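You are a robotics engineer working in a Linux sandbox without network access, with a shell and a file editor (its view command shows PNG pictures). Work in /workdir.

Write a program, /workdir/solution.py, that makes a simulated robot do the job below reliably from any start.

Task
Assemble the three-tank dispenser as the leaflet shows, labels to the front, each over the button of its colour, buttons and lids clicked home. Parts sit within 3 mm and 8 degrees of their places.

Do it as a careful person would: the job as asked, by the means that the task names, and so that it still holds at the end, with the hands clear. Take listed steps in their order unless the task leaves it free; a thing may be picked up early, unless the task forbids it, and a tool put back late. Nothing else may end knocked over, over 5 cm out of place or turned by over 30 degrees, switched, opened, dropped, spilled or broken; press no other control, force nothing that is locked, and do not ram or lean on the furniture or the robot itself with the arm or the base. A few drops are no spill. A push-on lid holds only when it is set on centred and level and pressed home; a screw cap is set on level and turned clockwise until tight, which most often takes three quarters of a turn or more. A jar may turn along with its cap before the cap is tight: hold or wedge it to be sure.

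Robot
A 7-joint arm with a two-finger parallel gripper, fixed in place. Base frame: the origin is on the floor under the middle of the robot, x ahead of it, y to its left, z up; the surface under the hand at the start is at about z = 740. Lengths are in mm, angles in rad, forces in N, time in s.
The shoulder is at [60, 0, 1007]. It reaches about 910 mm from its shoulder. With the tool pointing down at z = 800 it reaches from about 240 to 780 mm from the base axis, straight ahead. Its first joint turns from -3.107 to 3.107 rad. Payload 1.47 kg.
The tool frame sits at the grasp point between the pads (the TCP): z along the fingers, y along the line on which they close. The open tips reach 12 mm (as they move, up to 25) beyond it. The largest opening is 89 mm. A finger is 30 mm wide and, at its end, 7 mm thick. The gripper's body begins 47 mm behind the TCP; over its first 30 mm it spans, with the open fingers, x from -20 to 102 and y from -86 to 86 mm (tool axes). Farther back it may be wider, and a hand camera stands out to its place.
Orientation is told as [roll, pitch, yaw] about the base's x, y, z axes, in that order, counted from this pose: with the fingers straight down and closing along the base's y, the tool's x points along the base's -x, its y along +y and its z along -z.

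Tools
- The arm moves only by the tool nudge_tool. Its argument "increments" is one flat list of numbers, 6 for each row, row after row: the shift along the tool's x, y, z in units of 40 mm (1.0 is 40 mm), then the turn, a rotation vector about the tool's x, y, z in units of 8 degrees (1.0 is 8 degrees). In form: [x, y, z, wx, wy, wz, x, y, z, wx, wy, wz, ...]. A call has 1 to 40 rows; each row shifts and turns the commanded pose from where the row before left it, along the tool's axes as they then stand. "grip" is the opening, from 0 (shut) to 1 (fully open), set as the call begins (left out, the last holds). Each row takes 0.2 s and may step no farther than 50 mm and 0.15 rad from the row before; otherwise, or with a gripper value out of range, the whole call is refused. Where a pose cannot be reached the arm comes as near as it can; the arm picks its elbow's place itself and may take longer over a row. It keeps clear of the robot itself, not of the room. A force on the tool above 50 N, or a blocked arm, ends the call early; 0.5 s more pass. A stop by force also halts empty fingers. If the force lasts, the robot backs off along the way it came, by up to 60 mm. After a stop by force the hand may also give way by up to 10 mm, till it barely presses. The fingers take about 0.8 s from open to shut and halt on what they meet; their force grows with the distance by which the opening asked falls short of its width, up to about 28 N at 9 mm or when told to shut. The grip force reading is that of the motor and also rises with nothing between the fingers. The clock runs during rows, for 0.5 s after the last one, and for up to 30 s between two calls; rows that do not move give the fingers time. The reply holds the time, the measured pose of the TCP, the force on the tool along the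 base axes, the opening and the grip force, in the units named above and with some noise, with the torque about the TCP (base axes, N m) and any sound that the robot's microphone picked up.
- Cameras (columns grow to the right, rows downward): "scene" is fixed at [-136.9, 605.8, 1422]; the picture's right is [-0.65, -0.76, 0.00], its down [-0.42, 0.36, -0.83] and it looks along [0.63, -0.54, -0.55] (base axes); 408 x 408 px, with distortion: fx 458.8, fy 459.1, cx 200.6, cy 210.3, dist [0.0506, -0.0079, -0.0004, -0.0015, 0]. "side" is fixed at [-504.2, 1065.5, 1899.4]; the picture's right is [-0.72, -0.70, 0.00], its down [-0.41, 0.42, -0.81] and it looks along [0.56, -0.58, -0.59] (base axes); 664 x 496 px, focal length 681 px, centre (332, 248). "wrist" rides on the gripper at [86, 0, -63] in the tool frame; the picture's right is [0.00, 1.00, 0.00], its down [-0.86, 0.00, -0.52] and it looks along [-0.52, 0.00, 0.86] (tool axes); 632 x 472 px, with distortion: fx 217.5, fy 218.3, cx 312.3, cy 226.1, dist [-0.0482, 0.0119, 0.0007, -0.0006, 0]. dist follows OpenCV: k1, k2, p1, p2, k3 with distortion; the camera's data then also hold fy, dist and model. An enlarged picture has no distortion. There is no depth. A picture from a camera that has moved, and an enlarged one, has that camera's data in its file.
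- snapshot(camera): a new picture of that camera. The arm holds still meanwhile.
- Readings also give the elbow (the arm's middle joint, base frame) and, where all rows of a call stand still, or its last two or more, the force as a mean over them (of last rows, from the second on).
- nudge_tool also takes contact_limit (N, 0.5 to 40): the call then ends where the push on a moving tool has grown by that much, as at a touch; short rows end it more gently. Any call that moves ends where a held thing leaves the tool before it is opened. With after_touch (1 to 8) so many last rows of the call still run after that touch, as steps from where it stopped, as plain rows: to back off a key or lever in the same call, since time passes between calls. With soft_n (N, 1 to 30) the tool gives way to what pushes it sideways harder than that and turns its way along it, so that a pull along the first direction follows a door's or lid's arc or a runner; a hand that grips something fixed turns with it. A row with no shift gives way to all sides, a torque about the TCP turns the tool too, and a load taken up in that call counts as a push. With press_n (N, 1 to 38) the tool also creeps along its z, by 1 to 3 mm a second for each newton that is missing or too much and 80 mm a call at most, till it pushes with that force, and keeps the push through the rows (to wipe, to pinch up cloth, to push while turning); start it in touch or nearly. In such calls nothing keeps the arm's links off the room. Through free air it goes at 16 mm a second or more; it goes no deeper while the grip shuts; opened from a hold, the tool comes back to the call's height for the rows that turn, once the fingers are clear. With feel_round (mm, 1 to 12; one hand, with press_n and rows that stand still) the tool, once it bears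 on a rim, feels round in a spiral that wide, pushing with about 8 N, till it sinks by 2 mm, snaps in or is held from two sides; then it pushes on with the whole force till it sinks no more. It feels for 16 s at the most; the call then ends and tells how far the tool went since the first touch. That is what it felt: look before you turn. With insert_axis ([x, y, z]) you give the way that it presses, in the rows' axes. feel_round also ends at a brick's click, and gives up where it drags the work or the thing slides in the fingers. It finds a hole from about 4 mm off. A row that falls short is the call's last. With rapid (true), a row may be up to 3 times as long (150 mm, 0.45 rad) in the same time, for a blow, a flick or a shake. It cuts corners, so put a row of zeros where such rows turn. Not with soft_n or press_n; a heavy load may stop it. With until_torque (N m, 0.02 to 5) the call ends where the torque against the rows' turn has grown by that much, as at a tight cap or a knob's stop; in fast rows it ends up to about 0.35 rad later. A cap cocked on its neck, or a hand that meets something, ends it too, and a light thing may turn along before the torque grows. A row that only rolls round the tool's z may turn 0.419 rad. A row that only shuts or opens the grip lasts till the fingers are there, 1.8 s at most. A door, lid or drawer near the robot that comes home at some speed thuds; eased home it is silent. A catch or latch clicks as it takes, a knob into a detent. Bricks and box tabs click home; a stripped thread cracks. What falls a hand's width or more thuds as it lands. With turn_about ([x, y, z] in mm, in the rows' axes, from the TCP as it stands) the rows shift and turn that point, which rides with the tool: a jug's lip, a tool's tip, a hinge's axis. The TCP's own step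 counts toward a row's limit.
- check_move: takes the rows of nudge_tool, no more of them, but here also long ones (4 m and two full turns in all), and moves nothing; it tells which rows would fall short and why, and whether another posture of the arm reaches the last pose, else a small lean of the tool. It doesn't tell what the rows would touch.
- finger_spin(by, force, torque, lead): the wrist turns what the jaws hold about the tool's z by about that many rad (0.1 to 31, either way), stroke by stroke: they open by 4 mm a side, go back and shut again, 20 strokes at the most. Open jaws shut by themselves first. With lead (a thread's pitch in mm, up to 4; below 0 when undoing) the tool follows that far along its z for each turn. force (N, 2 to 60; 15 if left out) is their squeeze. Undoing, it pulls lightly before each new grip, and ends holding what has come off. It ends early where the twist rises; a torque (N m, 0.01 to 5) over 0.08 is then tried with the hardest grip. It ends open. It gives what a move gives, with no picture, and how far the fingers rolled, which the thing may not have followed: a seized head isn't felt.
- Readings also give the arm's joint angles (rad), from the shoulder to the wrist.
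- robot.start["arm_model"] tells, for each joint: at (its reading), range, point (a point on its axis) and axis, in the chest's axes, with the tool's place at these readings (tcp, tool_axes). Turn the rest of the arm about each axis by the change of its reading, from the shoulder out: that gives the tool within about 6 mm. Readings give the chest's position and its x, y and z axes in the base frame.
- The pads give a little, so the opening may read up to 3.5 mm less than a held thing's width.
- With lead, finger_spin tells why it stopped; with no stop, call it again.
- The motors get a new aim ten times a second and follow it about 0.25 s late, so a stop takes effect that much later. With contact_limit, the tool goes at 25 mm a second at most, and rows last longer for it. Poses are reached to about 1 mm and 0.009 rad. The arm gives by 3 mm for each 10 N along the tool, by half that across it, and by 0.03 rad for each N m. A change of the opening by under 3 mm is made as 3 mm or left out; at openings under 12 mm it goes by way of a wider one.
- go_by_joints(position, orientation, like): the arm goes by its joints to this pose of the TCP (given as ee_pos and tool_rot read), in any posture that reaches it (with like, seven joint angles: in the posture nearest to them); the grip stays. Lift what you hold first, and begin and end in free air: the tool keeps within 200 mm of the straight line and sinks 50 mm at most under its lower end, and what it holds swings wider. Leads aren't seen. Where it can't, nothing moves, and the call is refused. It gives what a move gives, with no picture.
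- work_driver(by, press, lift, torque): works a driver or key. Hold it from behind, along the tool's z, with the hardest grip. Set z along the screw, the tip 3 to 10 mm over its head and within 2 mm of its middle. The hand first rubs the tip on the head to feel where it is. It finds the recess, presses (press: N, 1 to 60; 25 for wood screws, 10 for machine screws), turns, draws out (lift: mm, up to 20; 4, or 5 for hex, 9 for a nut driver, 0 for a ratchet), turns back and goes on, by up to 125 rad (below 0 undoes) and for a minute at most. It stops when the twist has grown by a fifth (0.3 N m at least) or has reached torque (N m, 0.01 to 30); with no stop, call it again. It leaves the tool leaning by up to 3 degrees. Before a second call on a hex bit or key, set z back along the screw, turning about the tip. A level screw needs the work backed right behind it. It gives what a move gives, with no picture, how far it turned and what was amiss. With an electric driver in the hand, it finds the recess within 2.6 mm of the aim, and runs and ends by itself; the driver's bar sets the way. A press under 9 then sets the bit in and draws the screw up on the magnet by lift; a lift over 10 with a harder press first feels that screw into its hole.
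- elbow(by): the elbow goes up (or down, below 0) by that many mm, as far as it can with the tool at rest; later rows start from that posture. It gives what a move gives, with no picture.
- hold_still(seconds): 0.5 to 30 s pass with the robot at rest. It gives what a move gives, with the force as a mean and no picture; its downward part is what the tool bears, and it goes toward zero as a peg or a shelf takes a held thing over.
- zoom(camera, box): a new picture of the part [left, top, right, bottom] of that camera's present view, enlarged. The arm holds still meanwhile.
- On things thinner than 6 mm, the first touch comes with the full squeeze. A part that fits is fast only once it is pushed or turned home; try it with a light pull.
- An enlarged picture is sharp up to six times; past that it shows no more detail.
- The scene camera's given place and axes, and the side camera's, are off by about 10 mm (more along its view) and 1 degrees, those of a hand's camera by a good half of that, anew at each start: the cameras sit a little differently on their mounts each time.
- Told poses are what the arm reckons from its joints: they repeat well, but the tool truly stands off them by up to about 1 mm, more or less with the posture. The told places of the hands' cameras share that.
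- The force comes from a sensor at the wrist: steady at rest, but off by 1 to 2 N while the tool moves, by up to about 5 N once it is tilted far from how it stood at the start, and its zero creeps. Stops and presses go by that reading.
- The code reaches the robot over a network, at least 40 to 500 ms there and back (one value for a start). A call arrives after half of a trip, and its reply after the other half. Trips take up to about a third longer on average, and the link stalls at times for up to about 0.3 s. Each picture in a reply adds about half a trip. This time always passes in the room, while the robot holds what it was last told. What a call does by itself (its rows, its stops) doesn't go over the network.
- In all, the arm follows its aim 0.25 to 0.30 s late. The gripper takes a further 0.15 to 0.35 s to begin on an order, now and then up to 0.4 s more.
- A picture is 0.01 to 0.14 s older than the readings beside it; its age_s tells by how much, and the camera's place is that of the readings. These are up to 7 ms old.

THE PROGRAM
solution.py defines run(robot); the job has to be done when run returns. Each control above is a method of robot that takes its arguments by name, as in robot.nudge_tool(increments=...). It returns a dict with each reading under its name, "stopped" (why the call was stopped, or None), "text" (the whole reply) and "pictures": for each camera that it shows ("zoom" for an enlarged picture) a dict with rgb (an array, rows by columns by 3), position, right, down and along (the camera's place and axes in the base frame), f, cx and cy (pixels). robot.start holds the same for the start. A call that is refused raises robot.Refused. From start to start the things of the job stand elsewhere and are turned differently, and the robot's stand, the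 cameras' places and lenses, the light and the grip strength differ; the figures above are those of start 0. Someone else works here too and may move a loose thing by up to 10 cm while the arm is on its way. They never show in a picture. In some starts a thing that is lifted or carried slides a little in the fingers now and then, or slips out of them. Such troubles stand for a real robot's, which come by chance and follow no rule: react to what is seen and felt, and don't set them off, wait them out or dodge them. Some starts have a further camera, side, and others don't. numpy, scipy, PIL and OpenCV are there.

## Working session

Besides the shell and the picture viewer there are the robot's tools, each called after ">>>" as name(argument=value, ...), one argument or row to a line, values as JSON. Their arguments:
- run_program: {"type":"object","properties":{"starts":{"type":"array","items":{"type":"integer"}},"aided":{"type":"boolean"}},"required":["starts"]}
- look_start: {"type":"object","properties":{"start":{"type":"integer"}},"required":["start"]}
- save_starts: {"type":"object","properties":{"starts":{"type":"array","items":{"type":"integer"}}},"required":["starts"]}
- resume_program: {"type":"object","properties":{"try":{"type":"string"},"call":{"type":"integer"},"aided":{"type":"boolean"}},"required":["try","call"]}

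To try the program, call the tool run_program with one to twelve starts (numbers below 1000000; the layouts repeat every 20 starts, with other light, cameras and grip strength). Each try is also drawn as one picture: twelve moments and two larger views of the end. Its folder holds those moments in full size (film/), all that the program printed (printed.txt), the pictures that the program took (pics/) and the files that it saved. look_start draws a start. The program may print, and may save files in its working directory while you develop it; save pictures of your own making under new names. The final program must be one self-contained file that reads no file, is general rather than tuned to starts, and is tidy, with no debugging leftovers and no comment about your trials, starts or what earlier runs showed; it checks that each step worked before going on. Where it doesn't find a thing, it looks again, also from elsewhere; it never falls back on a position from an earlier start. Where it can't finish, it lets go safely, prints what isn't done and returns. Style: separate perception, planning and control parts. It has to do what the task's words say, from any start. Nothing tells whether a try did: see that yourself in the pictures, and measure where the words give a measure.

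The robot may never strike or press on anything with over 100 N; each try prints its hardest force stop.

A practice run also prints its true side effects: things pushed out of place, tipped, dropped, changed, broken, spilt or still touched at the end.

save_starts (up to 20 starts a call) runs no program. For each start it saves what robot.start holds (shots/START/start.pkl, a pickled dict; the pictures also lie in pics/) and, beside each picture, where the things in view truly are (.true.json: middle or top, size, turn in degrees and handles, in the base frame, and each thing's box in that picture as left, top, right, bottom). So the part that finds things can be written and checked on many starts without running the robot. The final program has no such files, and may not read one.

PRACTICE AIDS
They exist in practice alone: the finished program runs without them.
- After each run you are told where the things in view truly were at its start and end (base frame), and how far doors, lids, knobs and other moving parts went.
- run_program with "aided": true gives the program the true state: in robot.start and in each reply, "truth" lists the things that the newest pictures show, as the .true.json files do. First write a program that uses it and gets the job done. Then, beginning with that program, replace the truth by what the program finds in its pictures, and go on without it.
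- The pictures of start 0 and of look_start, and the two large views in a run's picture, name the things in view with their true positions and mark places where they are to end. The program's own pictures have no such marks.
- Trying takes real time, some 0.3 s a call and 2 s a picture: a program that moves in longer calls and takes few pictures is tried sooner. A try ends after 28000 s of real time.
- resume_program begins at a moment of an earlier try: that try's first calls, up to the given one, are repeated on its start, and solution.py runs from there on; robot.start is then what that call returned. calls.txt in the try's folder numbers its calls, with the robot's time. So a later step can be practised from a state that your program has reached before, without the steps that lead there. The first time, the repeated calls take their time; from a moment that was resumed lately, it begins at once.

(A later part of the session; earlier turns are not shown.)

```bash
cd /workdir; ls; wc -l src/*; cat src/70_job.py
```

```text
__pycache__
log.txt
pics
runs
shots
solution.py
src
src_v1
src_v2
src_v3
src_v4
src_v5
src_v6
start0
tools
view
    22 src/00_head.py
   139 src/10_geometry.py
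   124 src/20_shapes.py
   318 src/30_vision.py
   450 src/40_scene.py
   612 src/50_planning.py
   193 src/60_control.py
   256 src/65_worker.py
   470 src/70_job.py
  2584 total
# ======================================================================================
# Control: taking parts up and setting them down
# ======================================================================================

class Handler(Worker):
    """Takes parts up, watches how they lie in the fingers, and sets them down."""

    def __init__(self, robot):
        super().__init__(robot)
        self.width = 0.0   # of the part in the fingers

    def holding(self, kind):
        """Tells whether the opening fits the part's width; a rubber ring gives more."""
        return -(7 if kind == "ring" else 3.5) < self.arm.gap - self.width < 3

    def find_again(self, thing, span, blockers):
        """A close look at a part that is about to be gripped. Gives its pose; if hidden, as last seen."""
        yaws = turns(thing.kind, span if RESTS[thing.kind][thing.tilt] else 0)
        view = self.camera.close(thing.corners, span + 6)
        if not in_sight(view, thing, blockers):
            LOG("  hidden")
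            return thing.pose
        seen = examine([view], thing, self.scene.wood, blockers, (span, span, 0), yaws)
        LOG("  seen", DEBUG[-1].notes, SHOW(inverse(thing.pose) @ DEBUG[-1].pose))
        if seen is None or (thing.kind == "button" and abs(wrap(seen.hue - thing.hue)) > 0.7):
            raise Trouble(f"the {thing.kind} is no longer where it was")
        return seen.pose

    def pick(self, grasp):
        """Grips a part, after checking that nothing near it has been moved, and measures how it is held."""
        arm, scene, thing = self.arm, self.scene, grasp.thing
        LOG("PICK", thing.kind, thing.tilt, grasp.part[:3, 3], "cost", round(grasp.cost, 2), "gap", grasp.gap, SHOW(grasp.pose @ FINGERS_DOWN))
        self.planner.tried.append(grasp.pose)
        lift = scene.table.height + FREE_AIR - apply(grasp.pose, hand_points(grasp.gap))[:, 2].min()
        self.travel_with(shift(z=max(lift, 45)) @ grasp.pose, grasp.gap, with_leeway(grasp.pose))
        arm.rest()
        if scene.changed(self.camera.whole(), grasp.part[:3, 3]):
            raise Trouble("something has been moved")
        arm.approach(shift(z=45) @ grasp.pose)
        blockers = scene.everything(but=thing)
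        thing.pose = self.find_again(thing.at(grasp.part), 8.0, blockers)
        target = thing.pose @ grasp.hand
        arm.move(shift(z=45) @ target)
        arm.approach(target)
        arm.settle(target, 1.0)
        closer = self.find_again(thing, 2.0, blockers)
        if apart(closer, thing.pose) > 3:
            thing.pose = closer
            arm.approach(closer @ grasp.hand)
        arm.grip(0)
        self.width = grasp.width
        if not self.holding(thing.kind):
            raise Trouble(f"the fingers missed the {thing.kind}")
        fit = fit_shape([self.camera.close(thing.corners, 10)], SHAPES[thing.kind], thing.pose,
                        (2, 3, 0, 0, 0, 0.05), FINE, blockers, thing.ground)
        LOG("  gripped", round(fit.match, 2), fit.points, SHOW(grasp.hand @ inverse(arm.pose) @ fit.pose))
        gone = [thing, *self.planner.contents(thing)]
        scene.loose = [other for other in scene.loose if other not in gone]
        may_hide_parts = thing.kind == "tray" and any(self.lost.values())
        self.stale |= len(gone) > 1 or may_hide_parts
        self.held = thing.at(inverse(arm.pose) @ fit.pose)
        self.draw_out()

    def draw_out(self):
        """Takes a tray or a button that reaches into the housing out to the front."""
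        arm, housing = self.arm, self.scene.housing
        x, y, z = apply(inverse(housing) @ arm.pose, self.held.corners).T
        inside = (x > -37) & (x < WALL_FRONT + 3) & (np.abs(y) < 112) & (z < SHELF_TOP - 3)
        if HANDLING[self.held.kind].way[0] and inside.any():
            arm.approach(shift(z=max(PLATE_TOP + 12 - z.min(), 0)) @ arm.aim)
            arm.approach(shift(*housing[:3, 0] * (-62 - x[inside].max())) @ arm.aim)

    def check_hold(self, also=np.zeros((0, 3))):
        """Measures anew how the part lies between the fingers: it may have slid.

        Gives the picture, which shows some further points as well.
        """
        held = self.held
        if not self.holding(held.kind):
            raise Trouble(f"the {held.kind} has left the fingers")
        corners = apply(self.arm.pose, held.corners)
        view = self.camera.close(np.r_[corners, corners - 20 * UP, also], 12)
        pose = find_in_fingers(view, held, self.scene.built())
        held.pose = inverse(view.tool) @ (shift(z=-12) @ view.tool @ held.pose if pose is None else pose)
        if pose is None:
            raise Trouble(f"it can't be told how the {held.kind} lies in the fingers")
        return view

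    def let_go(self):
        self.arm.grip(self.width + 9)
        self.held = None

    def put_down(self, depth):
        """Lowers the held part until it touches something, and lets go."""
        self.arm.feel(shift(z=-depth) @ self.arm.aim, 3.0, 2.0)
        if not self.holding(self.held.kind):
            raise Trouble(f"the {self.held.kind} has left the fingers")
        self.let_go()

    def set_aside(self, tilt, keep_free=()):
        """Sets the held part down on a free spot of the table, at this tilt."""
        arm, held = self.arm, self.held
        self.draw_out()
        spots = self.planner.free_spots(held.at(arm.pose @ held.pose), inverse(held.pose), tilt, keep_free)
        for spot in itertools.islice(spots, 6):
            LOG("ASIDE", held.kind, tilt, spot.pose[:3, 3], SHOW(spot.pose @ inverse(held.pose) @ FINGERS_DOWN))
            down = spot.pose @ inverse(held.pose)
            if self.glide(shift(z=CARRY_GAP) @ down, with_leeway(down)):
                self.check_hold()
                arm.move(shift(z=CARRY_GAP) @ spot.pose @ inverse(held.pose))
                self.put_down(CARRY_GAP + 8)
                self.scene.loose.append(spot)
                self.stale |= tilt != held.tilt
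                if spot.kind == "tank" and spot.hue is None and not self.stale:
                    self.rise()
                    self.scene.loose[-1] = self.study_tank(spot, [], False)
                return
        raise NoWay(f"there is no room to set the {held.kind} down")

    def clear_away(self, things, keep_free=()):
        """Moves one of these things, or something that hinders that, to a free spot."""
        grasp = self.planner.grasp_for_clearing(things)
        if grasp is None:
            raise NoWay(f"the {things[0].kind} can't be taken up")
        self.pick(grasp)
        self.set_aside(grasp.thing.tilt, [(WORKING_ROOM, self.scene.housing), *keep_free])

    def stand_up(self, thing):
        """Turns a fallen part toward upright; where it lies badly for that, moves it first."""
        grasp = self.planner.grasp_for_righting(thing)
        if grasp is None:
            return self.clear_away([thing])
        self.pick(grasp)
        return self.set_aside(righted(thing.tilt))

    def recover(self):
        """Gets the hand empty and free after something went wrong."""
        arm = self.arm
        with contextlib.suppress(*MISHAPS):
            arm.rest()
            if self.held and self.holding(self.held.kind):
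                self.set_aside(self.held.tilt)
        if self.held:
            self.stale = True
            with contextlib.suppress(Trouble):
                if self.holding(self.held.kind):
                    lowest = apply(arm.pose, hand_points(arm.gap))[:, 2].min()
                    self.put_down(lowest - self.scene.table.height + 2)
            self.held = None
        with contextlib.suppress(Trouble):
            if arm.loaded:
                arm.grip(arm.gap + 9)
            self.rise()


# ======================================================================================
# The job
# ======================================================================================

TRAY = ("tray", 1)
STEPS = [TRAY] + [(kind, bay) for kind in ("button", "valve", "ring", "tank", "lid") for bay in range(3)]
RESTS_ON = {"ring": "valve", "tank": "ring", "lid": "tank"}
COLOURED = ("button", "tank")
BAY_NAMES = ("left", "middle", "right")
ATTEMPTS = 8          # for each step
HARDEST_PUSH = 41.0
THREADED = 11.0       # how far over its seat a ring is let go


class Assembler(Handler):
    """Fetches the parts one by one, puts them in and checks them."""

    def __init__(self, robot):
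        super().__init__(robot)
        self.done, self.failures = set(), dict.fromkeys(STEPS, 0)
        self.tray_searched = set()

    def belongs(self, thing, bay):
        """Tells whether a part may go in this bay: buttons and labels must have the leaflet's colour."""
        if thing.kind not in COLOURED:
            return True
        return thing.hue is not None and np.argmin(np.abs(wrap(np.array(self.bay_hues) - thing.hue))) == bay

    def fetch(self, kind, bay):
        """Takes up a part for this seat, after standing it up and clearing away what hinders that."""
        scene, seat = self.scene, seat_of(kind, bay, self.scene.housing)
        for _ in range(10):
            if self.stale:
                self.survey()
            things = [thing for thing in scene.loose if thing.kind == kind]
            ready = [thing for thing in things if not thing.tilt and self.belongs(thing, bay)]
            fallen = [thing for thing in things if thing.tilt]
            unread = [thing for thing in things if not thing.tilt and kind == "tank" and thing.hue is None]
            grasps = filter(None, [self.planner.grasp_for_seat(thing, seat) for thing in ready])
            grasp = min(grasps, key=lambda grasp: grasp.cost + 4 * len(grasp.in_way), default=None)
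            if grasp and not grasp.in_way:
                return self.pick(grasp)
            if grasp:
                self.clear_away(grasp.in_way, [(hand_shape(grasp.gap), grasp.pose)])
            elif self.may_lie_in_tray(kind, bay, ready + fallen):
                self.take_tray_out()
                raise NoWay("the tray has to go back in first")
            elif ready:
                self.clear_away(ready)
            elif unread:
                self.clear_away(unread)
            elif fallen:
                self.stand_up(fallen[0])
            else:
                raise Missing(f"no {kind} for the {BAY_NAMES[bay]} bay is in sight")
        raise NoWay(f"the way to the {kind} can't be cleared")

    def may_lie_in_tray(self, kind, bay, things):
        """Tells whether the part for a seat may be in the fitted tray, and the tray can come out for it."""
        tray = self.scene.fitted.get(TRAY)
        if tray is None or (not things and (not self.lost[kind] or (kind, bay) in self.tray_searched)):
            return False
        self.tray_searched.add((kind, bay))
        return (all(thing in self.planner.contents(tray) for thing in things)
                and self.planner.can_fit("tray", tray.pose))

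    def take_tray_out(self):
        """Sets the fitted tray aside, so that what lies in it can be seen and reached."""
        tray = self.scene.fitted.pop(TRAY)
        self.scene.loose.append(tray)
        self.done.discard(TRAY)
        self.clear_away([tray])
        self.stale, self.lost = True, dict.fromkeys(SHAPES, 0)

    # ---- Putting a part in

    def local_seat(self, view, kind, bay):
        """The seat as this view shows it: the arm's reckoning is off a little with each posture."""
        scene = self.scene
        in_hand = [(SHAPES[kind], view.tool @ self.held.pose)] if self.held else []
        if kind == "lid":
            tank = scene.fitted["tank", bay]
            freedom = (1.0, 1.0, 0.3, 0, 0, 0.02)
            if in_hand:
                rim = search_shape([view], TANK_RIM, tank.pose, (3, 3, 0), 0.5, deg([-2, 0, 2]), in_hand)
                fit = fit_shape([view], TANK_RIM, rim, freedom, FINE[2:], in_hand, noise=0.0)
            else:
                fit = fit_shape([view], *tank.placed, freedom, FINE[1:], noise=0.0)
            LOG("  seat", round(fit.match, 2), fit.points, SHOW(inverse(tank.pose) @ fit.pose))
            return fit.pose @ shift(z=HANDLING["lid"].seat[1] - HANDLING["tank"].seat[1])
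        fit = fit_shape([view], HOUSING, scene.housing, (1.0, 1.0, 0.3, 0, 0, 0.002), FINE[1:],
                        in_hand + scene.built()[1:], noise=0.0)
        LOG("  seat", round(fit.match, 2), fit.points, SHOW(inverse(scene.housing) @ fit.pose))
        return seat_of(kind, bay, fit.pose)

    def drive(self, home, way, unloaded, limit_at):
        """Pushes toward home in small steps, up to a force that depends on how far it still is.

        A part that slips on as the hand eases off is pushed again. Gives the distance left; if the
        part has slid in the fingers, the distance at which it was held up.
        """
        arm, clicks, force, held_up = self.arm, self.arm.clicks, 0.0, []

        def short():
            return (home - arm.pose)[:3, 3] @ way

        def finished():
            return force >= limit_at(short()) or short() < -4 or (arm.clicks > clicks and short() < 3)
        for _ in range(30):
            if finished():
                arm.relax(unloaded)
                if finished():
                    break
                force = 0.0
            force = arm.push(way, np.clip((limit_at(short()) - force) / 2.2, 1.0, 3.0), unloaded)
            held_up += [short()] if force > 22 else []
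        arm.relax(unloaded)
        LOG("  driven: short", round(short(), 1), "force", round(force, 1), "clicks", arm.clicks - clicks, "side", (home - arm.pose)[:3, 3])
        return 0.0 if arm.clicks > clicks else held_up[0] if held_up and short() < -2.5 else short()

    def lower_between_rails(self, seat, home):
        """Lowers the tray onto the plate. Where it meets a rail, it steps away from that side."""
        arm, high, unloaded = self.arm, self.arm.aim, self.arm.moment
        for _ in range(6):
            arm.feel(shift(z=-16) @ high, 3.0, 2.5)
            LOG("  lowered", (arm.pose - home)[:3, 3])
            if (arm.pose - home)[2, 3] < 3:
                return True
            arm.move(shift(z=-1.5) @ arm.aim, rest=2)
            high = shift(*-np.sign((arm.moment - unloaded) @ seat[:3, 0]) * 0.8 * seat[:3, 1]) @ high
            arm.move(high)
        return False

    def thread_ring(self, home, again):
        """Lowers the ring just onto its pin, from where it slides home by itself. Tells whether it is on.

        Squeezed between the fingers and the pin for longer, it binds or springs off. The pin shows by
        spreading the fingers; a ring that was found in order after a first attempt needs no such sign.
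        """
        arm, squeezed = self.arm, self.arm.gap
        arm.move(shift(z=THREADED - (arm.pose - home)[2, 3]) @ arm.aim, 2.5)
        LOG("  threaded", (arm.pose - home)[:3, 3], squeezed, arm.gap)
        return (arm.pose - home)[2, 3] < THREADED + 2.5 and (again or arm.gap > squeezed + 1)

    def push_in(self, kind, home, way, unloaded, feel_round):
        """Pushes the held part into its seat. Tells whether it got well in."""
        arm, how = self.arm, HANDLING[kind]

        def limit_at(short):
            return 14.0 if short > how.rim - 3 else HARDEST_PUSH if how.clicks or short > 2 else 7.0
        arm.feel(shift(*way * ((home - arm.pose)[:3, 3] @ way + 4)) @ arm.aim, 5.0, 2.5)
        LOG("  felt", (home - arm.pose)[:3, 3])
        short = self.drive(home, way, unloaded, limit_at) if self.holding(kind) else np.inf
        if short > how.rim - 3 and feel_round and self.holding(kind):
            arm.feel_round(way)
            short = self.drive(home, way, unloaded, limit_at)
        return -3.5 < short < 0.55 * how.rim

    def put_in(self, kind, seat, again):
        """Takes the held part along its way in. Tells whether it got well in; if not, backs out."""
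        arm, way = self.arm, seat[:3, :3] @ HANDLING[kind].way
        hover, start, home = [stop @ inverse(self.held.pose) for stop in way_in(kind, seat)]
        arm.move(hover)
        unloaded = arm.rest()
        arm.feel(start, 6.0, 8.0)
        if apart(arm.pose, start) < 4:
            arm.settle(start, 0.6, way)
            if kind == "ring":
                went_in = self.thread_ring(home, again)
            elif kind == "tray":
                went_in = self.lower_between_rails(seat, home) and self.push_in(kind, home, way, unloaded, False)
            else:
                went_in = self.push_in(kind, home, way, unloaded, again)
            if went_in:
                return True
            arm.move(start)
        arm.move(hover)
        return False

    def insert(self, kind, bay):
        """Puts the held part in its seat and lets go. Gives the seat as it was seen."""
        seat = seat_of(kind, bay, self.scene.housing)
        hover, start, home = [stop @ inverse(self.held.pose) for stop in way_in(kind, seat)]
        self.travel(hover, [start, *with_leeway(home)])
        for attempt in range(4):
            view = self.check_hold(Thing(kind, seat).corners)
            if not self.planner.can_insert(kind, inverse(self.held.pose), seat):
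                raise NoWay(f"the {kind} has slid too far in the fingers")
            seat = self.local_seat(view, kind, bay)
            if self.put_in(kind, seat, attempt > 0) and self.holding(kind):
                self.let_go()
                return seat
        raise Trouble(f"the {kind} doesn't go in")

    def press_home(self, kind, seat):
        """Presses a part that sits in its seat home with the finger tips."""
        arm, how = self.arm, HANDLING[kind]
        (gap, x, z), way = how.press, seat[:3, :3] @ how.way
        home = seat @ hand_pose((x, 0, z + finger_reach(gap)), 0)
        start = shift(*-way * (how.rim + 5)) @ home

        def limit_at(short):
            return HARDEST_PUSH if how.clicks else 28.0 if short > 1.5 else 14.0
        arm.move(shift(z=35) @ arm.aim)
        self.travel_with(start, gap, with_leeway(home))
        unloaded = arm.rest()
        arm.settle(start, 0.8, way)
        arm.feel(shift(*way * (how.rim + 9)) @ arm.aim, 5.0, 2.5)
        self.drive(home, way, unloaded, limit_at)
        arm.move(start)

    def inspect(self, kind, bay, yaw):
        """Looks at a seat. Gives it as seen, and the part that is found in or just before it."""
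        scene, shape, how = self.scene, SHAPES[kind], HANDLING[kind]
        seat = seat_of(kind, bay, scene.housing)
        target = apply(seat, corners_of(shape).mean(0))
        if not self.visit(viewpoint(target, far, heading(seat) + yaw, deg(tilt))
                          for far, tilt in ((190, -8), (190, 0), (240, 0), (300, 8))):
            raise NoWay(f"the {kind} can't be looked at")
        view = self.camera.close(Thing(kind, seat).corners, 22)
        seat = self.local_seat(view, kind, bay)
        others = scene.built(but=(kind, bay))
        along = np.abs(how.way)
        guess = search_shape([view], shape, seat @ shift(*-8 * how.way), 11 * along, 1.0, blockers=others)
        freedom = np.r_[0.6 + 2 * along, 0.02, 0.02, 0.03]
        fit = fit_shape([view], shape, guess, freedom, FINE, others, noise=0.0)
        thing = recognise([view], Thing(kind, fit.pose, match=fit.match), scene.wood, others)
        LOG("  placed", kind, DEBUG[-1].notes, fit.points, SHOW(inverse(seat) @ fit.pose), thing is not None)
        if thing and kind == "tank":
            thing = read_label([view], thing, scene.wood, others)
        return seat, thing if fit.match > 0.5 else None

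    # ---- The steps

    def install(self, kind, bay):
        """Fetches a part and puts it in. One that should click and did not is pressed home."""
        arm, scene = self.arm, self.scene
        self.fetch(kind, bay)
        part, clicks = self.held.at(seat_of(kind, bay, scene.housing)), arm.clicks
        try:
            seat = self.insert(kind, bay)
        except Trouble:
            if self.held and not self.holding(kind) and apart(arm.pose @ self.held.pose, part.pose) < 55:
                scene.fitted[kind, bay] = part   # it may have dropped into its seat; a look there will tell
            raise
        scene.fitted[kind, bay] = part
        if HANDLING[kind].clicks and arm.clicks == clicks:
            self.press_home(kind, seat)

    def confirm(self, kind, bay):
        """Makes sure that the right part is home in a seat, pressing it if it stands out."""
        for yaw in deg([0, 25, -25]):
            seat, thing = self.inspect(kind, bay, yaw)
            if thing is None or not self.belongs(thing, bay):
                continue
            off = untwist(inverse(seat) @ thing.pose)
            if np.linalg.norm(off[3:]) > deg(6):
                continue
            if off[:3] @ HANDLING[kind].way < -2:
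                self.press_home(kind, seat)
            elif np.linalg.norm(off[:3]) < 2.6:
                return
        del self.scene.fitted[kind, bay]
        raise Trouble(f"the {kind} is not in its place")

    def next_step(self):
        """The first step of the leaflet that is not done, can be done and has not been given up."""
        for kind, bay in STEPS:
            ready = kind not in RESTS_ON or (RESTS_ON[kind], bay) in self.done
            if ready and (kind, bay) not in self.done and self.failures[kind, bay] < ATTEMPTS:
                return kind, bay
        return None

    def work(self):
        """Goes through the steps. After a mishap it frees the hand and takes the step up again."""
        while step := self.next_step():
            try:
                LOG("=====", *step)
                LOG_STATE(self)
                if step not in self.scene.fitted:
                    self.install(*step)
                self.confirm(*step)
                self.done.add(step)
            except MISHAPS as trouble:
                LOG("TROUBLE", *step, trouble, "" if isinstance(trouble, Trouble) else "CRASH " + __import__("traceback").format_exc())
                LOG_STATE(self)
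                self.failures[step] += ATTEMPTS / 2 if isinstance(trouble, Missing) else 1
                self.stale |= not isinstance(trouble, NoWay)
                self.recover()

    def assemble(self):
        """Does all the steps; then tries again what is left, and looks at each part with nothing on it."""
        self.work()
        self.failures = {step: min(count, ATTEMPTS - 3) for step, count in self.failures.items()}
        self.done = {(kind, bay) for kind, bay in self.done if kind in RESTS_ON.values()}
        self.work()


def run(robot):
    try:
        job = Assembler(robot)
    except MISHAPS as trouble:
        print("Nothing is done: the table was not found.", trouble)
        return
    try:
        job.get_bearings()
        LOG_CAL(job)
        job.assemble()
    except MISHAPS as trouble:
        print("Stopped:", trouble)
    finally:
        job.recover()
    missing = [kind if kind == "tray" else f"{BAY_NAMES[bay]} {kind}" for kind, bay in STEPS
               if (kind, bay) not in job.done]
    print("Not done: " + ", ".join(missing) if missing else "The dispenser is assembled.")
```

```bash
cd /workdir; cat src/60_control.py src/65_worker.py
```

```text
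# ======================================================================================
# Control: the arm and its camera
# ======================================================================================

class Trouble(Exception):
    """A step did not go as planned."""


class NoWay(Trouble):
    """The arm can't get to a pose."""


class Missing(Trouble):
    """A part is nowhere to be found."""


# What can end a step: a trouble, or numbers that go wrong on a picture with nothing to fit in it.
MISHAPS = (Trouble, ValueError, LookupError, ArithmeticError, RuntimeError, cv2.error)


class Arm:
    """Moves the hand, and keeps track of the pose that it was last told to take."""

    def __init__(self, robot):
        self.robot, self.clicks, self.loaded = robot, 0, False
        self._read(robot.start)
        self.aim = self.pose.copy()

    def _read(self, reply):
        self.gap, self.angles = reply["finger_gap"], np.array(reply["joint angles"])
        self.force, self.moment = np.array(reply.get("mean force", reply["force"])), np.array(reply["moment"])
        self.pose = shift(*reply["ee_pos"])
        self.pose[:3, :3] = Rotation.from_euler("xyz", reply["tool_rot"]).as_matrix()
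        self.pose = self.pose @ FINGERS_DOWN
        self.clicks += any(word in str(reply.get("heard", "")) for word in ("snap", "click"))

    def _call(self, control, aim, **arguments):
        """Runs a control that should end at the aim. Gives the reason if it ended early."""
        try:
            reply = getattr(self.robot, control)(**arguments)
        except self.robot.Refused as refusal:
            raise NoWay(str(refusal)) from refusal
        self._read(reply)
        short = "out of reach" in reply["text"]
        self.aim = self.pose.copy() if reply["stopped"] or short else aim.copy()
        if short:
            raise NoWay("the arm fell short of its aim")
        return reply["stopped"]

    def _rows(self, poses):
        steps = [untwist(inverse(a) @ b) for a, b in zip([self.aim, *poses], poses)]
        return (np.array(steps) / np.repeat([40.0, deg(8)], 3)).ravel().tolist()

    def _nudge(self, poses, **options):
        for first in range(0, len(poses), 40):
            some = poses[first:first + 40]
            stopped = self._call("nudge_tool", some[-1], increments=self._rows(some), **options)
            if stopped:
                return stopped
        return None

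    def _line(self, target, step):
        angle = np.linalg.norm(untwist(inverse(self.aim) @ target)[3:])
        count = int(max(apart(self.aim, target) / step, angle / 0.1)) + 1
        return [between(self.aim, target, (k + 1) / count) for k in range(count)]

    @property
    def wrist_flipped(self):
        """Tells whether the wrist is bent over backward, where it soon runs out of range."""
        return self.angles[5] < -0.7 or abs(self.angles[4]) > 2

    def reaches(self, course, then=()):
        """Tells whether the arm, as it stands, can follow a course and then go to some more poses."""
        some = course[::-(len(course) // (40 - len(then)) + 1)][::-1] + list(then)
        try:
            return "every row is in reach" in self.robot.check_move(increments=self._rows(some))["text"]
        except self.robot.Refused:
            return False

    def follow(self, poses):
        stopped = self._nudge(poses)
        if stopped:
            raise Trouble(stopped)

    def move(self, target, step=20.0, rest=0):
        """Goes along a straight line, and stands still for some rows."""
        for _ in range(3):
            stopped = self._nudge(self._line(target, step) + [target] * rest)
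            if not stopped:
                return
            tips_came_off = "left the tool" in stopped and not self.loaded   # off what they had pressed
            if not tips_came_off:
                break
        raise Trouble(stopped)

    def feel(self, target, limit=5.0, step=4.0):
        """Goes slowly along a straight line. Tells whether it was stopped on the way."""
        return bool(self._nudge(self._line(target, step), contact_limit=limit))

    def approach(self, target):
        """Goes slowly to a pose that should be free."""
        if self.feel(target, 6.0, 8.0):
            raise Trouble("the hand met something on its way")

    def settle(self, target, within=0.5, free=UP):
        """Corrects the aim until the hand is at the target; along one direction less exactly."""
        for _ in range(3):
            error = untwist(inverse(self.pose) @ target)
            off = self.pose[:3, :3] @ error[:3]
            if np.linalg.norm(off - 0.5 * free * (off @ free)) < within and np.linalg.norm(error[3:]) < 0.013:
                break
            self.move(self.aim @ twist(error * (1.0 if np.linalg.norm(off) > 2 else 0.6)))

    def push(self, way, step, unloaded):
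        """Pushes on by a step and gives way to side forces. Gives the force against the way."""
        load = self.force - unloaded
        side = load - way * (load @ way)
        self.move(shift(*way * step + (0.2 * side).clip(-1.5, 1.5)) @ self.aim, rest=2)
        return -(self.force - unloaded) @ way

    def feel_round(self, way):
        """Feels round for the opening with what the hand holds."""
        self._nudge([self.aim] * 2, press_n=10, feel_round=4, insert_axis=(way @ self.aim[:3, :3]).tolist())
        self.aim = self.pose.copy()

    def relax(self, unloaded):
        """Eases off until the hand hardly bears on anything."""
        for _ in range(5):
            load = self.force - unloaded
            if np.linalg.norm(load) < 4:
                break
            self.move(between(self.aim, self.pose, 0.8) if np.linalg.norm(load) > 10
                      else shift(*0.25 * load) @ self.aim, rest=2)

    def grip(self, gap):
        self._nudge([self.aim], grip=float(np.clip(gap / FULL_GAP, 0, 1)))
        self.loaded = gap == 0 and self.gap > 2

    def rest(self):
        """Stands still and gives the force. Stops leave the aim in doubt: a free hand tells it anew."""
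        self._nudge([self.aim] * 2)
        if np.linalg.norm(self.force) < 6 and apart(self.aim, self.pose) > 1.5:
            LOG("  resync", (self.pose - self.aim)[:3, 3])
            self.aim = self.pose.copy()
        return self.force

    def swing(self, pose, posture):
        """Goes to a pose by the joints. The shoulder only turns along while the elbow is out to one side."""
        if abs(self.angles[1]) < 0.2 and abs(self.angles[0] - posture[0]) > 0.6:
            self._call("elbow", self.aim, by=-30)
        angles = Rotation.from_matrix((pose @ FINGERS_DOWN)[:3, :3]).as_euler("xyz")
        stopped = self._call("go_by_joints", pose, position=pose[:3, 3].tolist(),
                             orientation=angles.tolist(), like=posture.tolist())
        if stopped:
            raise Trouble(stopped)


class Camera:
    """Takes the wrist camera's pictures."""

    def __init__(self, arm):
        self.arm, self.rig = arm, Rig()
        self.lens = arm.robot.start["pictures"]["wrist"]
        self.size = np.array(self.lens["rgb"].shape[1::-1])

    def view(self, picture):
        return View(picture, self.rig, self.arm.pose, self.arm.gap)

    def whole(self):
        return self.view(self.arm.robot.snapshot(camera="wrist")["pictures"]["wrist"])

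    def part(self, middle, times):
        """A picture that is enlarged so many times about a pixel."""
        half = self.size / 2 / np.clip(times, 1, 6)
        middle = np.clip(middle, half, self.size - half)
        corners = np.r_[middle - half, middle + half].round().astype(int)
        return self.view(self.arm.robot.zoom(camera="wrist", box=corners.tolist())["pictures"]["zoom"])

    def halves(self):
        """Two enlarged pictures of what the gripper leaves in sight."""
        return [self.part(self.size * (x, 0.37), 2) for x in (0.26, 0.74)]

    def close(self, points, margin=8.0):
        """An enlarged picture that holds these points, with a margin in mm."""
        local = apply(inverse(self.arm.pose @ self.rig.place @ self.rig.mount), points)
        depth = local[:, 2:].clip(40)
        flat = (local[:, :2] / depth).clip(-1.5, 1.5)
        flat *= 1 + self.lens["dist"][0] * (flat ** 2).sum(1, keepdims=True)
        low, high = (flat - margin / depth).min(0), (flat + margin / depth).max(0)
        middle = (low + high) / 2 * self.lens["f"] + (self.lens["cx"], self.lens["cy"])
        return self.part(middle, (self.size / (high - low) / self.lens["f"]).min())


# ======================================================================================
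# Control: getting about and looking round
# ======================================================================================

class Worker:
    """Takes the hand through the room and keeps the scene up to date."""

    def __init__(self, robot):
        self.arm, self.kinematics = Arm(robot), Kinematics(robot.start)
        self.camera = Camera(self.arm)
        groups = [[self.camera.view(picture) if name == "wrist" else View(picture, Rig())]
                  for name, picture in robot.start["pictures"].items()]
        self.scene = Scene(find_table(groups, TABLE_HEIGHT))
        self.planner = Planner(self.kinematics, self.scene)
        self.held = None   # the thing in the fingers, with its pose in the tool's axes
        self.bay_hues = None
        self.stale = False   # whether things may lie otherwise than the scene has them
        self.lost = dict.fromkeys(SHAPES, 0)   # how many of each kind the last survey missed

    def points(self):
        """Points on the hand and on what it holds."""
        return hand_points(self.arm.gap, self.held and self.held.placed)

    def rise(self, height=FREE_AIR):
        """Lifts the hand straight up, over everything loose."""
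        lift = self.scene.table.height + height - apply(self.arm.aim, self.points())[:, 2].min()
        if lift > 5:
            self.arm.move(shift(z=lift) @ self.arm.aim)

    def glide(self, goal, then=()):
        """Goes to a pose, over or round whatever is in the way. Tells whether there was a way.

        The arm arrives in a posture from which it reaches the further poses as well.
        """
        arm = self.arm
        if self.planner.room_at(goal, arm.gap) < 0.5:
            LOG("  NOWAY no room", goal[:3, 3])
            return False
        load, sure = self.held and self.held.corners, not self.stale and not any(self.lost.values())
        for course in self.planner.courses(arm.aim, goal, arm.angles, self.points(), load, sure):
            if arm.reaches(course, then):
                arm.follow(course)
                return True
            LOG("  NOWAY", goal[:3, 3])
        return False

    def untangle(self):
        """Brings the arm back to its plain posture, at a place where that hardly moves the hand."""
        arm = self.arm
        postures = self.kinematics.plain_postures(heading(self.scene.table.axes), arm.angles)
        for posture in () if arm.wrist_flipped else postures:
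            pose = self.kinematics.pose_at(posture)
            if self.planner.room_at(pose, arm.gap) >= 40 and self.glide(pose):
                with contextlib.suppress(NoWay):
                    return arm.swing(pose, posture)
        return self.unwind()

    def unwind(self):
        """Brings the arm to its plain posture by the joints, from wherever it is."""
        arm, chance = self.arm, np.random.default_rng(0)
        for _ in range(4):
            with contextlib.suppress(NoWay):
                self.rise(FREE_AIR + 110)
            with contextlib.suppress(NoWay):
                way = self.planner.joint_way(arm.angles, self.points(), chance)
                for posture in way:
                    arm.swing(self.kinematics.pose_at(posture), posture)
                if way and not arm.wrist_flipped:
                    return

    def travel(self, goal, then=()):
        """Goes to a pose; an empty hand does so by way of the plain posture if that helps."""
        elbow_askew = abs(self.arm.angles[2]) > 1.0 and apart(self.arm.pose, goal) > 170
        if not self.held and (elbow_askew or self.arm.wrist_flipped):
            self.untangle()
        if self.glide(goal, then):
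            return
        if not self.held and np.isfinite(self.kinematics.costs([goal])[0]):
            self.untangle()
            if self.glide(goal, then):
                return
        raise NoWay("there is no clear way")

    def travel_with(self, goal, gap, then):
        """Takes the empty hand to a pose and an opening. On the way it has the narrower one."""
        self.rise()
        if gap < self.arm.gap:
            self.arm.grip(gap)
        self.travel(goal, then)
        if abs(self.arm.angles[0]) > 2.6:   # the shoulder has wound up on the way
            self.untangle()
            self.travel(goal, then)
        if gap > self.arm.gap + 1:
            self.arm.grip(gap)

    def visit(self, poses):
        """Goes to the first of these poses that can be reached."""
        for pose in poses:
            try:
                if self.planner.room_at(pose, self.arm.gap) > 12:
                    self.travel(pose)
                    return True
            except NoWay:
                continue
        return False

    def overhead(self, x, ys):
        """Pictures from above a row of places on the table, the nearer end first."""
        table, views = self.scene.table, []
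        backward = apply(inverse(table.axes), self.arm.pose[:3, 3])[1] > ys.mean()
        for y in ys[::-1] if backward else ys:
            if self.visit(overhead_views(table, self.kinematics.shoulder, x, y)):
                views += self.camera.halves()
        return views

    def front_row(self, attempt):
        table = self.scene.table
        inset, margin = ((140, 190), (60, 120), (220, 260))[attempt % 3]
        ys = np.linspace(table.low[1] + margin, table.high[1] - margin, 5)
        return self.overhead(table.low[0] + inset, ys)

    def back_row(self, attempt):
        table = self.scene.table
        middle = apply(inverse(table.axes), self.scene.housing[:3, 3])[1] + (0, -60, 60)[attempt % 3]
        return self.overhead(table.high[0] - 100, middle + np.array([-130, 30, 220]))

    def find_fixtures(self):
        """Finds the table's edges, the housing and the leaflet; gives the views that show them."""
        scene, views = self.scene, []
        for attempt in range(3):
            views += self.front_row(attempt)
            scene.table = find_table([views], scene.table.height)
            survey = Survey(views, scene.table)
            housing, leaflet = survey.find_housing(), survey.find_leaflet()
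            if housing is not None and leaflet is not None:
                scene.housing = find_mount(survey.nearest(housing, 3), HOUSING, housing)
                scene.leaflet = scene.housing @ inverse(housing) @ leaflet
                return views
        raise Trouble("the housing and the leaflet were not found")

    def calibrate(self, overhead):
        """Finds the camera's mount and the housing's pose, from several sides."""
        scene = self.scene
        views = Survey(overhead, scene.table).nearest(scene.housing, 3)
        corners = apply(scene.housing, corners_of(HOUSING))
        for y, *angles in ((0, 100, 5), (-30, -80, 5), (-40, 0, 5), (50, 0, -12)):
            views += self.look_from(scene.housing @ shift(-10, y, 80), corners, [angles], (290, 350, 420))
        fingers = [view.with_hand() for view in overhead[:12]]
        rough = find_mount(views, HOUSING, scene.housing)
        fit = fit_shape(views, HOUSING, rough, (5, 5, 3, 0, 0, 0.03), (3, 2, 2, 1.5, 1),
                        noise=ROUGH_NOISE, finger_views=fingers)
        if fit.match < 0.5:
            raise Trouble("the views of the housing don't agree")
        fit = fit_shape(views, HOUSING, fit.pose, (5, 5, 3, 0, 0, 0.01), (2, 1.5, 1, 1), finger_views=fingers)
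        sunk = TABLE_HEIGHT - fit.pose[2, 3]   # within the pictures' error, the told height is the better one
        level = shift(z=sunk * (abs(sunk) < 3)) @ fit.pose
        scene.housing = fit_shape(views, HOUSING, level, (5, 5, 0, 0, 0, 0.01), (1.5, 1, 1, 0.7, 0.7, 0.5),
                                  finger_views=fingers).pose
        scene.table = find_table([overhead], scene.housing[2, 3])

    def look_from(self, target, points, angles, distances):
        """Yields enlarged pictures of some points from each reachable yaw and tilt (degrees) about a pose."""
        for yaw, tilt in angles:
            if self.visit(viewpoint(target[:3, 3], far, heading(target) + deg(yaw), deg(tilt))
                          for far in distances):
                yield self.camera.close(points, 15)

    def ledges_for(self, kind):
        """The places above the table where a part can come to rest, each as its axes and half sizes."""
        scene, how = self.scene, HANDLING[kind]
        ledges = [(scene.housing @ shift(-35, 0, PLATE_TOP), (65, 150, 0)),
                  (scene.housing @ shift(z=SHELF_TOP), (22, 120, 0))]
        ledges += [(thing.pose @ shift(z=TRAY_FLOOR), (36, 88, 0))
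                   for thing in scene.loose if thing.kind == "tray"]
        ledges += [(seat_of(kind, bay, scene.housing) @ shift(z=how.rim / 2), (12, 12, how.rim / 2 + 1))
                   for bay in range(len(BAY_Y)) if (kind, bay) not in scene.fitted and how.way[2]]
        return ledges

    def search_ledges(self, views, missing):
        """Looks for parts that have fallen on the housing, at a seat or into the tray."""
        scene, housing = self.scene, self.scene.housing
        views = [*views, *self.look_from(housing @ shift(-25, 0, 60), apply(housing, corners_of(HOUSING)),
                                         ((-40, -10), (0, -20), (0, 20), (40, -10)), (300, 350, 420))]
        survey = Survey(views, scene.table)
        for kind in filter(missing.get, missing):
            found = survey.search_ledges(kind, missing[kind], self.ledges_for(kind), scene.everything())
            LOG("  on ledges", [(t.kind, t.tilt, t.pose[:3, 3].round().tolist(), round(float(t.match), 2)) for t in found])
            scene.loose += found
        return views

    def study_tank(self, tank, views, fallen):
        """Finds which end of a tank is up and where its label is, if need be from closer by."""
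        scene, blockers = self.scene, self.scene.everything(but=tank)
        front = heading(scene.table.axes) - heading(tank.ground)
        yaws = sorted((45, -45, 135, -135), key=lambda yaw: abs(wrap(deg(yaw) - front)))
        angles = [(yaw, -12) for yaw in yaws]
        closer = self.look_from(tank.ground @ shift(z=40), tank.corners, angles, (240, 300, 380))
        while True:
            tank = right_end_up(views, tank, blockers) if fallen else tank
            tank = tank if tank.tilt else read_label(views, tank, scene.wood, blockers)
            view = next(closer, None) if tank.hue is None and not tank.tilt else None
            if view is None:
                LOG("  tank", tank.tilt, tank.hue)
                return tank
            views = [*views, view]

    def missing(self):
        """How many parts of each kind are neither fitted nor known to lie about."""
        kinds = [thing.kind for thing in [*self.scene.loose, *self.scene.fitted.values()]]
        return {kind: (1 if kind == "tray" else len(BAY_Y)) - kinds.count(kind) for kind in SHAPES}

    def survey(self, views=()):
        """Finds the loose parts. While any is newly missing it looks again, from other places."""
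        scene = self.scene
        for attempt in range(3):
            fallen = not views
            if not views:
                self.rise()
                views = self.front_row(attempt) + self.back_row(attempt)
            survey = Survey(views, scene.table)
            scene.wood, leaflet, scene.loose = survey.wood, survey.find_leaflet(), []
            scene.leaflet = scene.leaflet if leaflet is None else leaflet
            scene.loose = survey.find_parts(self.missing(), scene.everything(), fallen)
            if fallen and any(self.missing().values()):
                views = self.search_ledges(views, self.missing())
            LOG("SURVEY", [(t.kind, t.tilt, *t.pose[:2, 3].round().tolist(), round(float(t.match), 2)) for t in scene.loose])
            if attempt == 2 or all(count <= self.lost[kind] for kind, count in self.missing().items()):
                break
            views = ()
        self.lost, self.stale = self.missing(), False
        for index, thing in enumerate(scene.loose):
            if thing.kind == "tank":
                scene.loose[index] = self.study_tank(thing, views, fallen)

    def read_leaflet(self, views):
        """Reads which colour belongs in which bay, if need be from closer by."""
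        scene = self.scene
        plan = scene.leaflet @ SHEET_PLAN
        corners = apply(plan, [(0, y, z) for y in (-70, 70) for z in (-38, 38)])
        closer = self.look_from(plan, corners, ((0, -25), (25, -25), (-25, -25), (0, -10)), (260, 320, 400))
        for some in itertools.chain([views], ([view] for view in closer)):
            self.bay_hues = read_leaflet(some, scene.leaflet, scene.wood, scene.everything()[1:])
            if self.bay_hues:
                return
        raise Trouble("the leaflet can't be read")

    def get_bearings(self):
        """Finds out all that has to be known before the first part is touched."""
        self.arm.grip(FULL_GAP)
        views = self.find_fixtures()
        views += self.back_row(0)
        self.calibrate(views)
        self.survey(views)
        self.read_leaflet(views)
```

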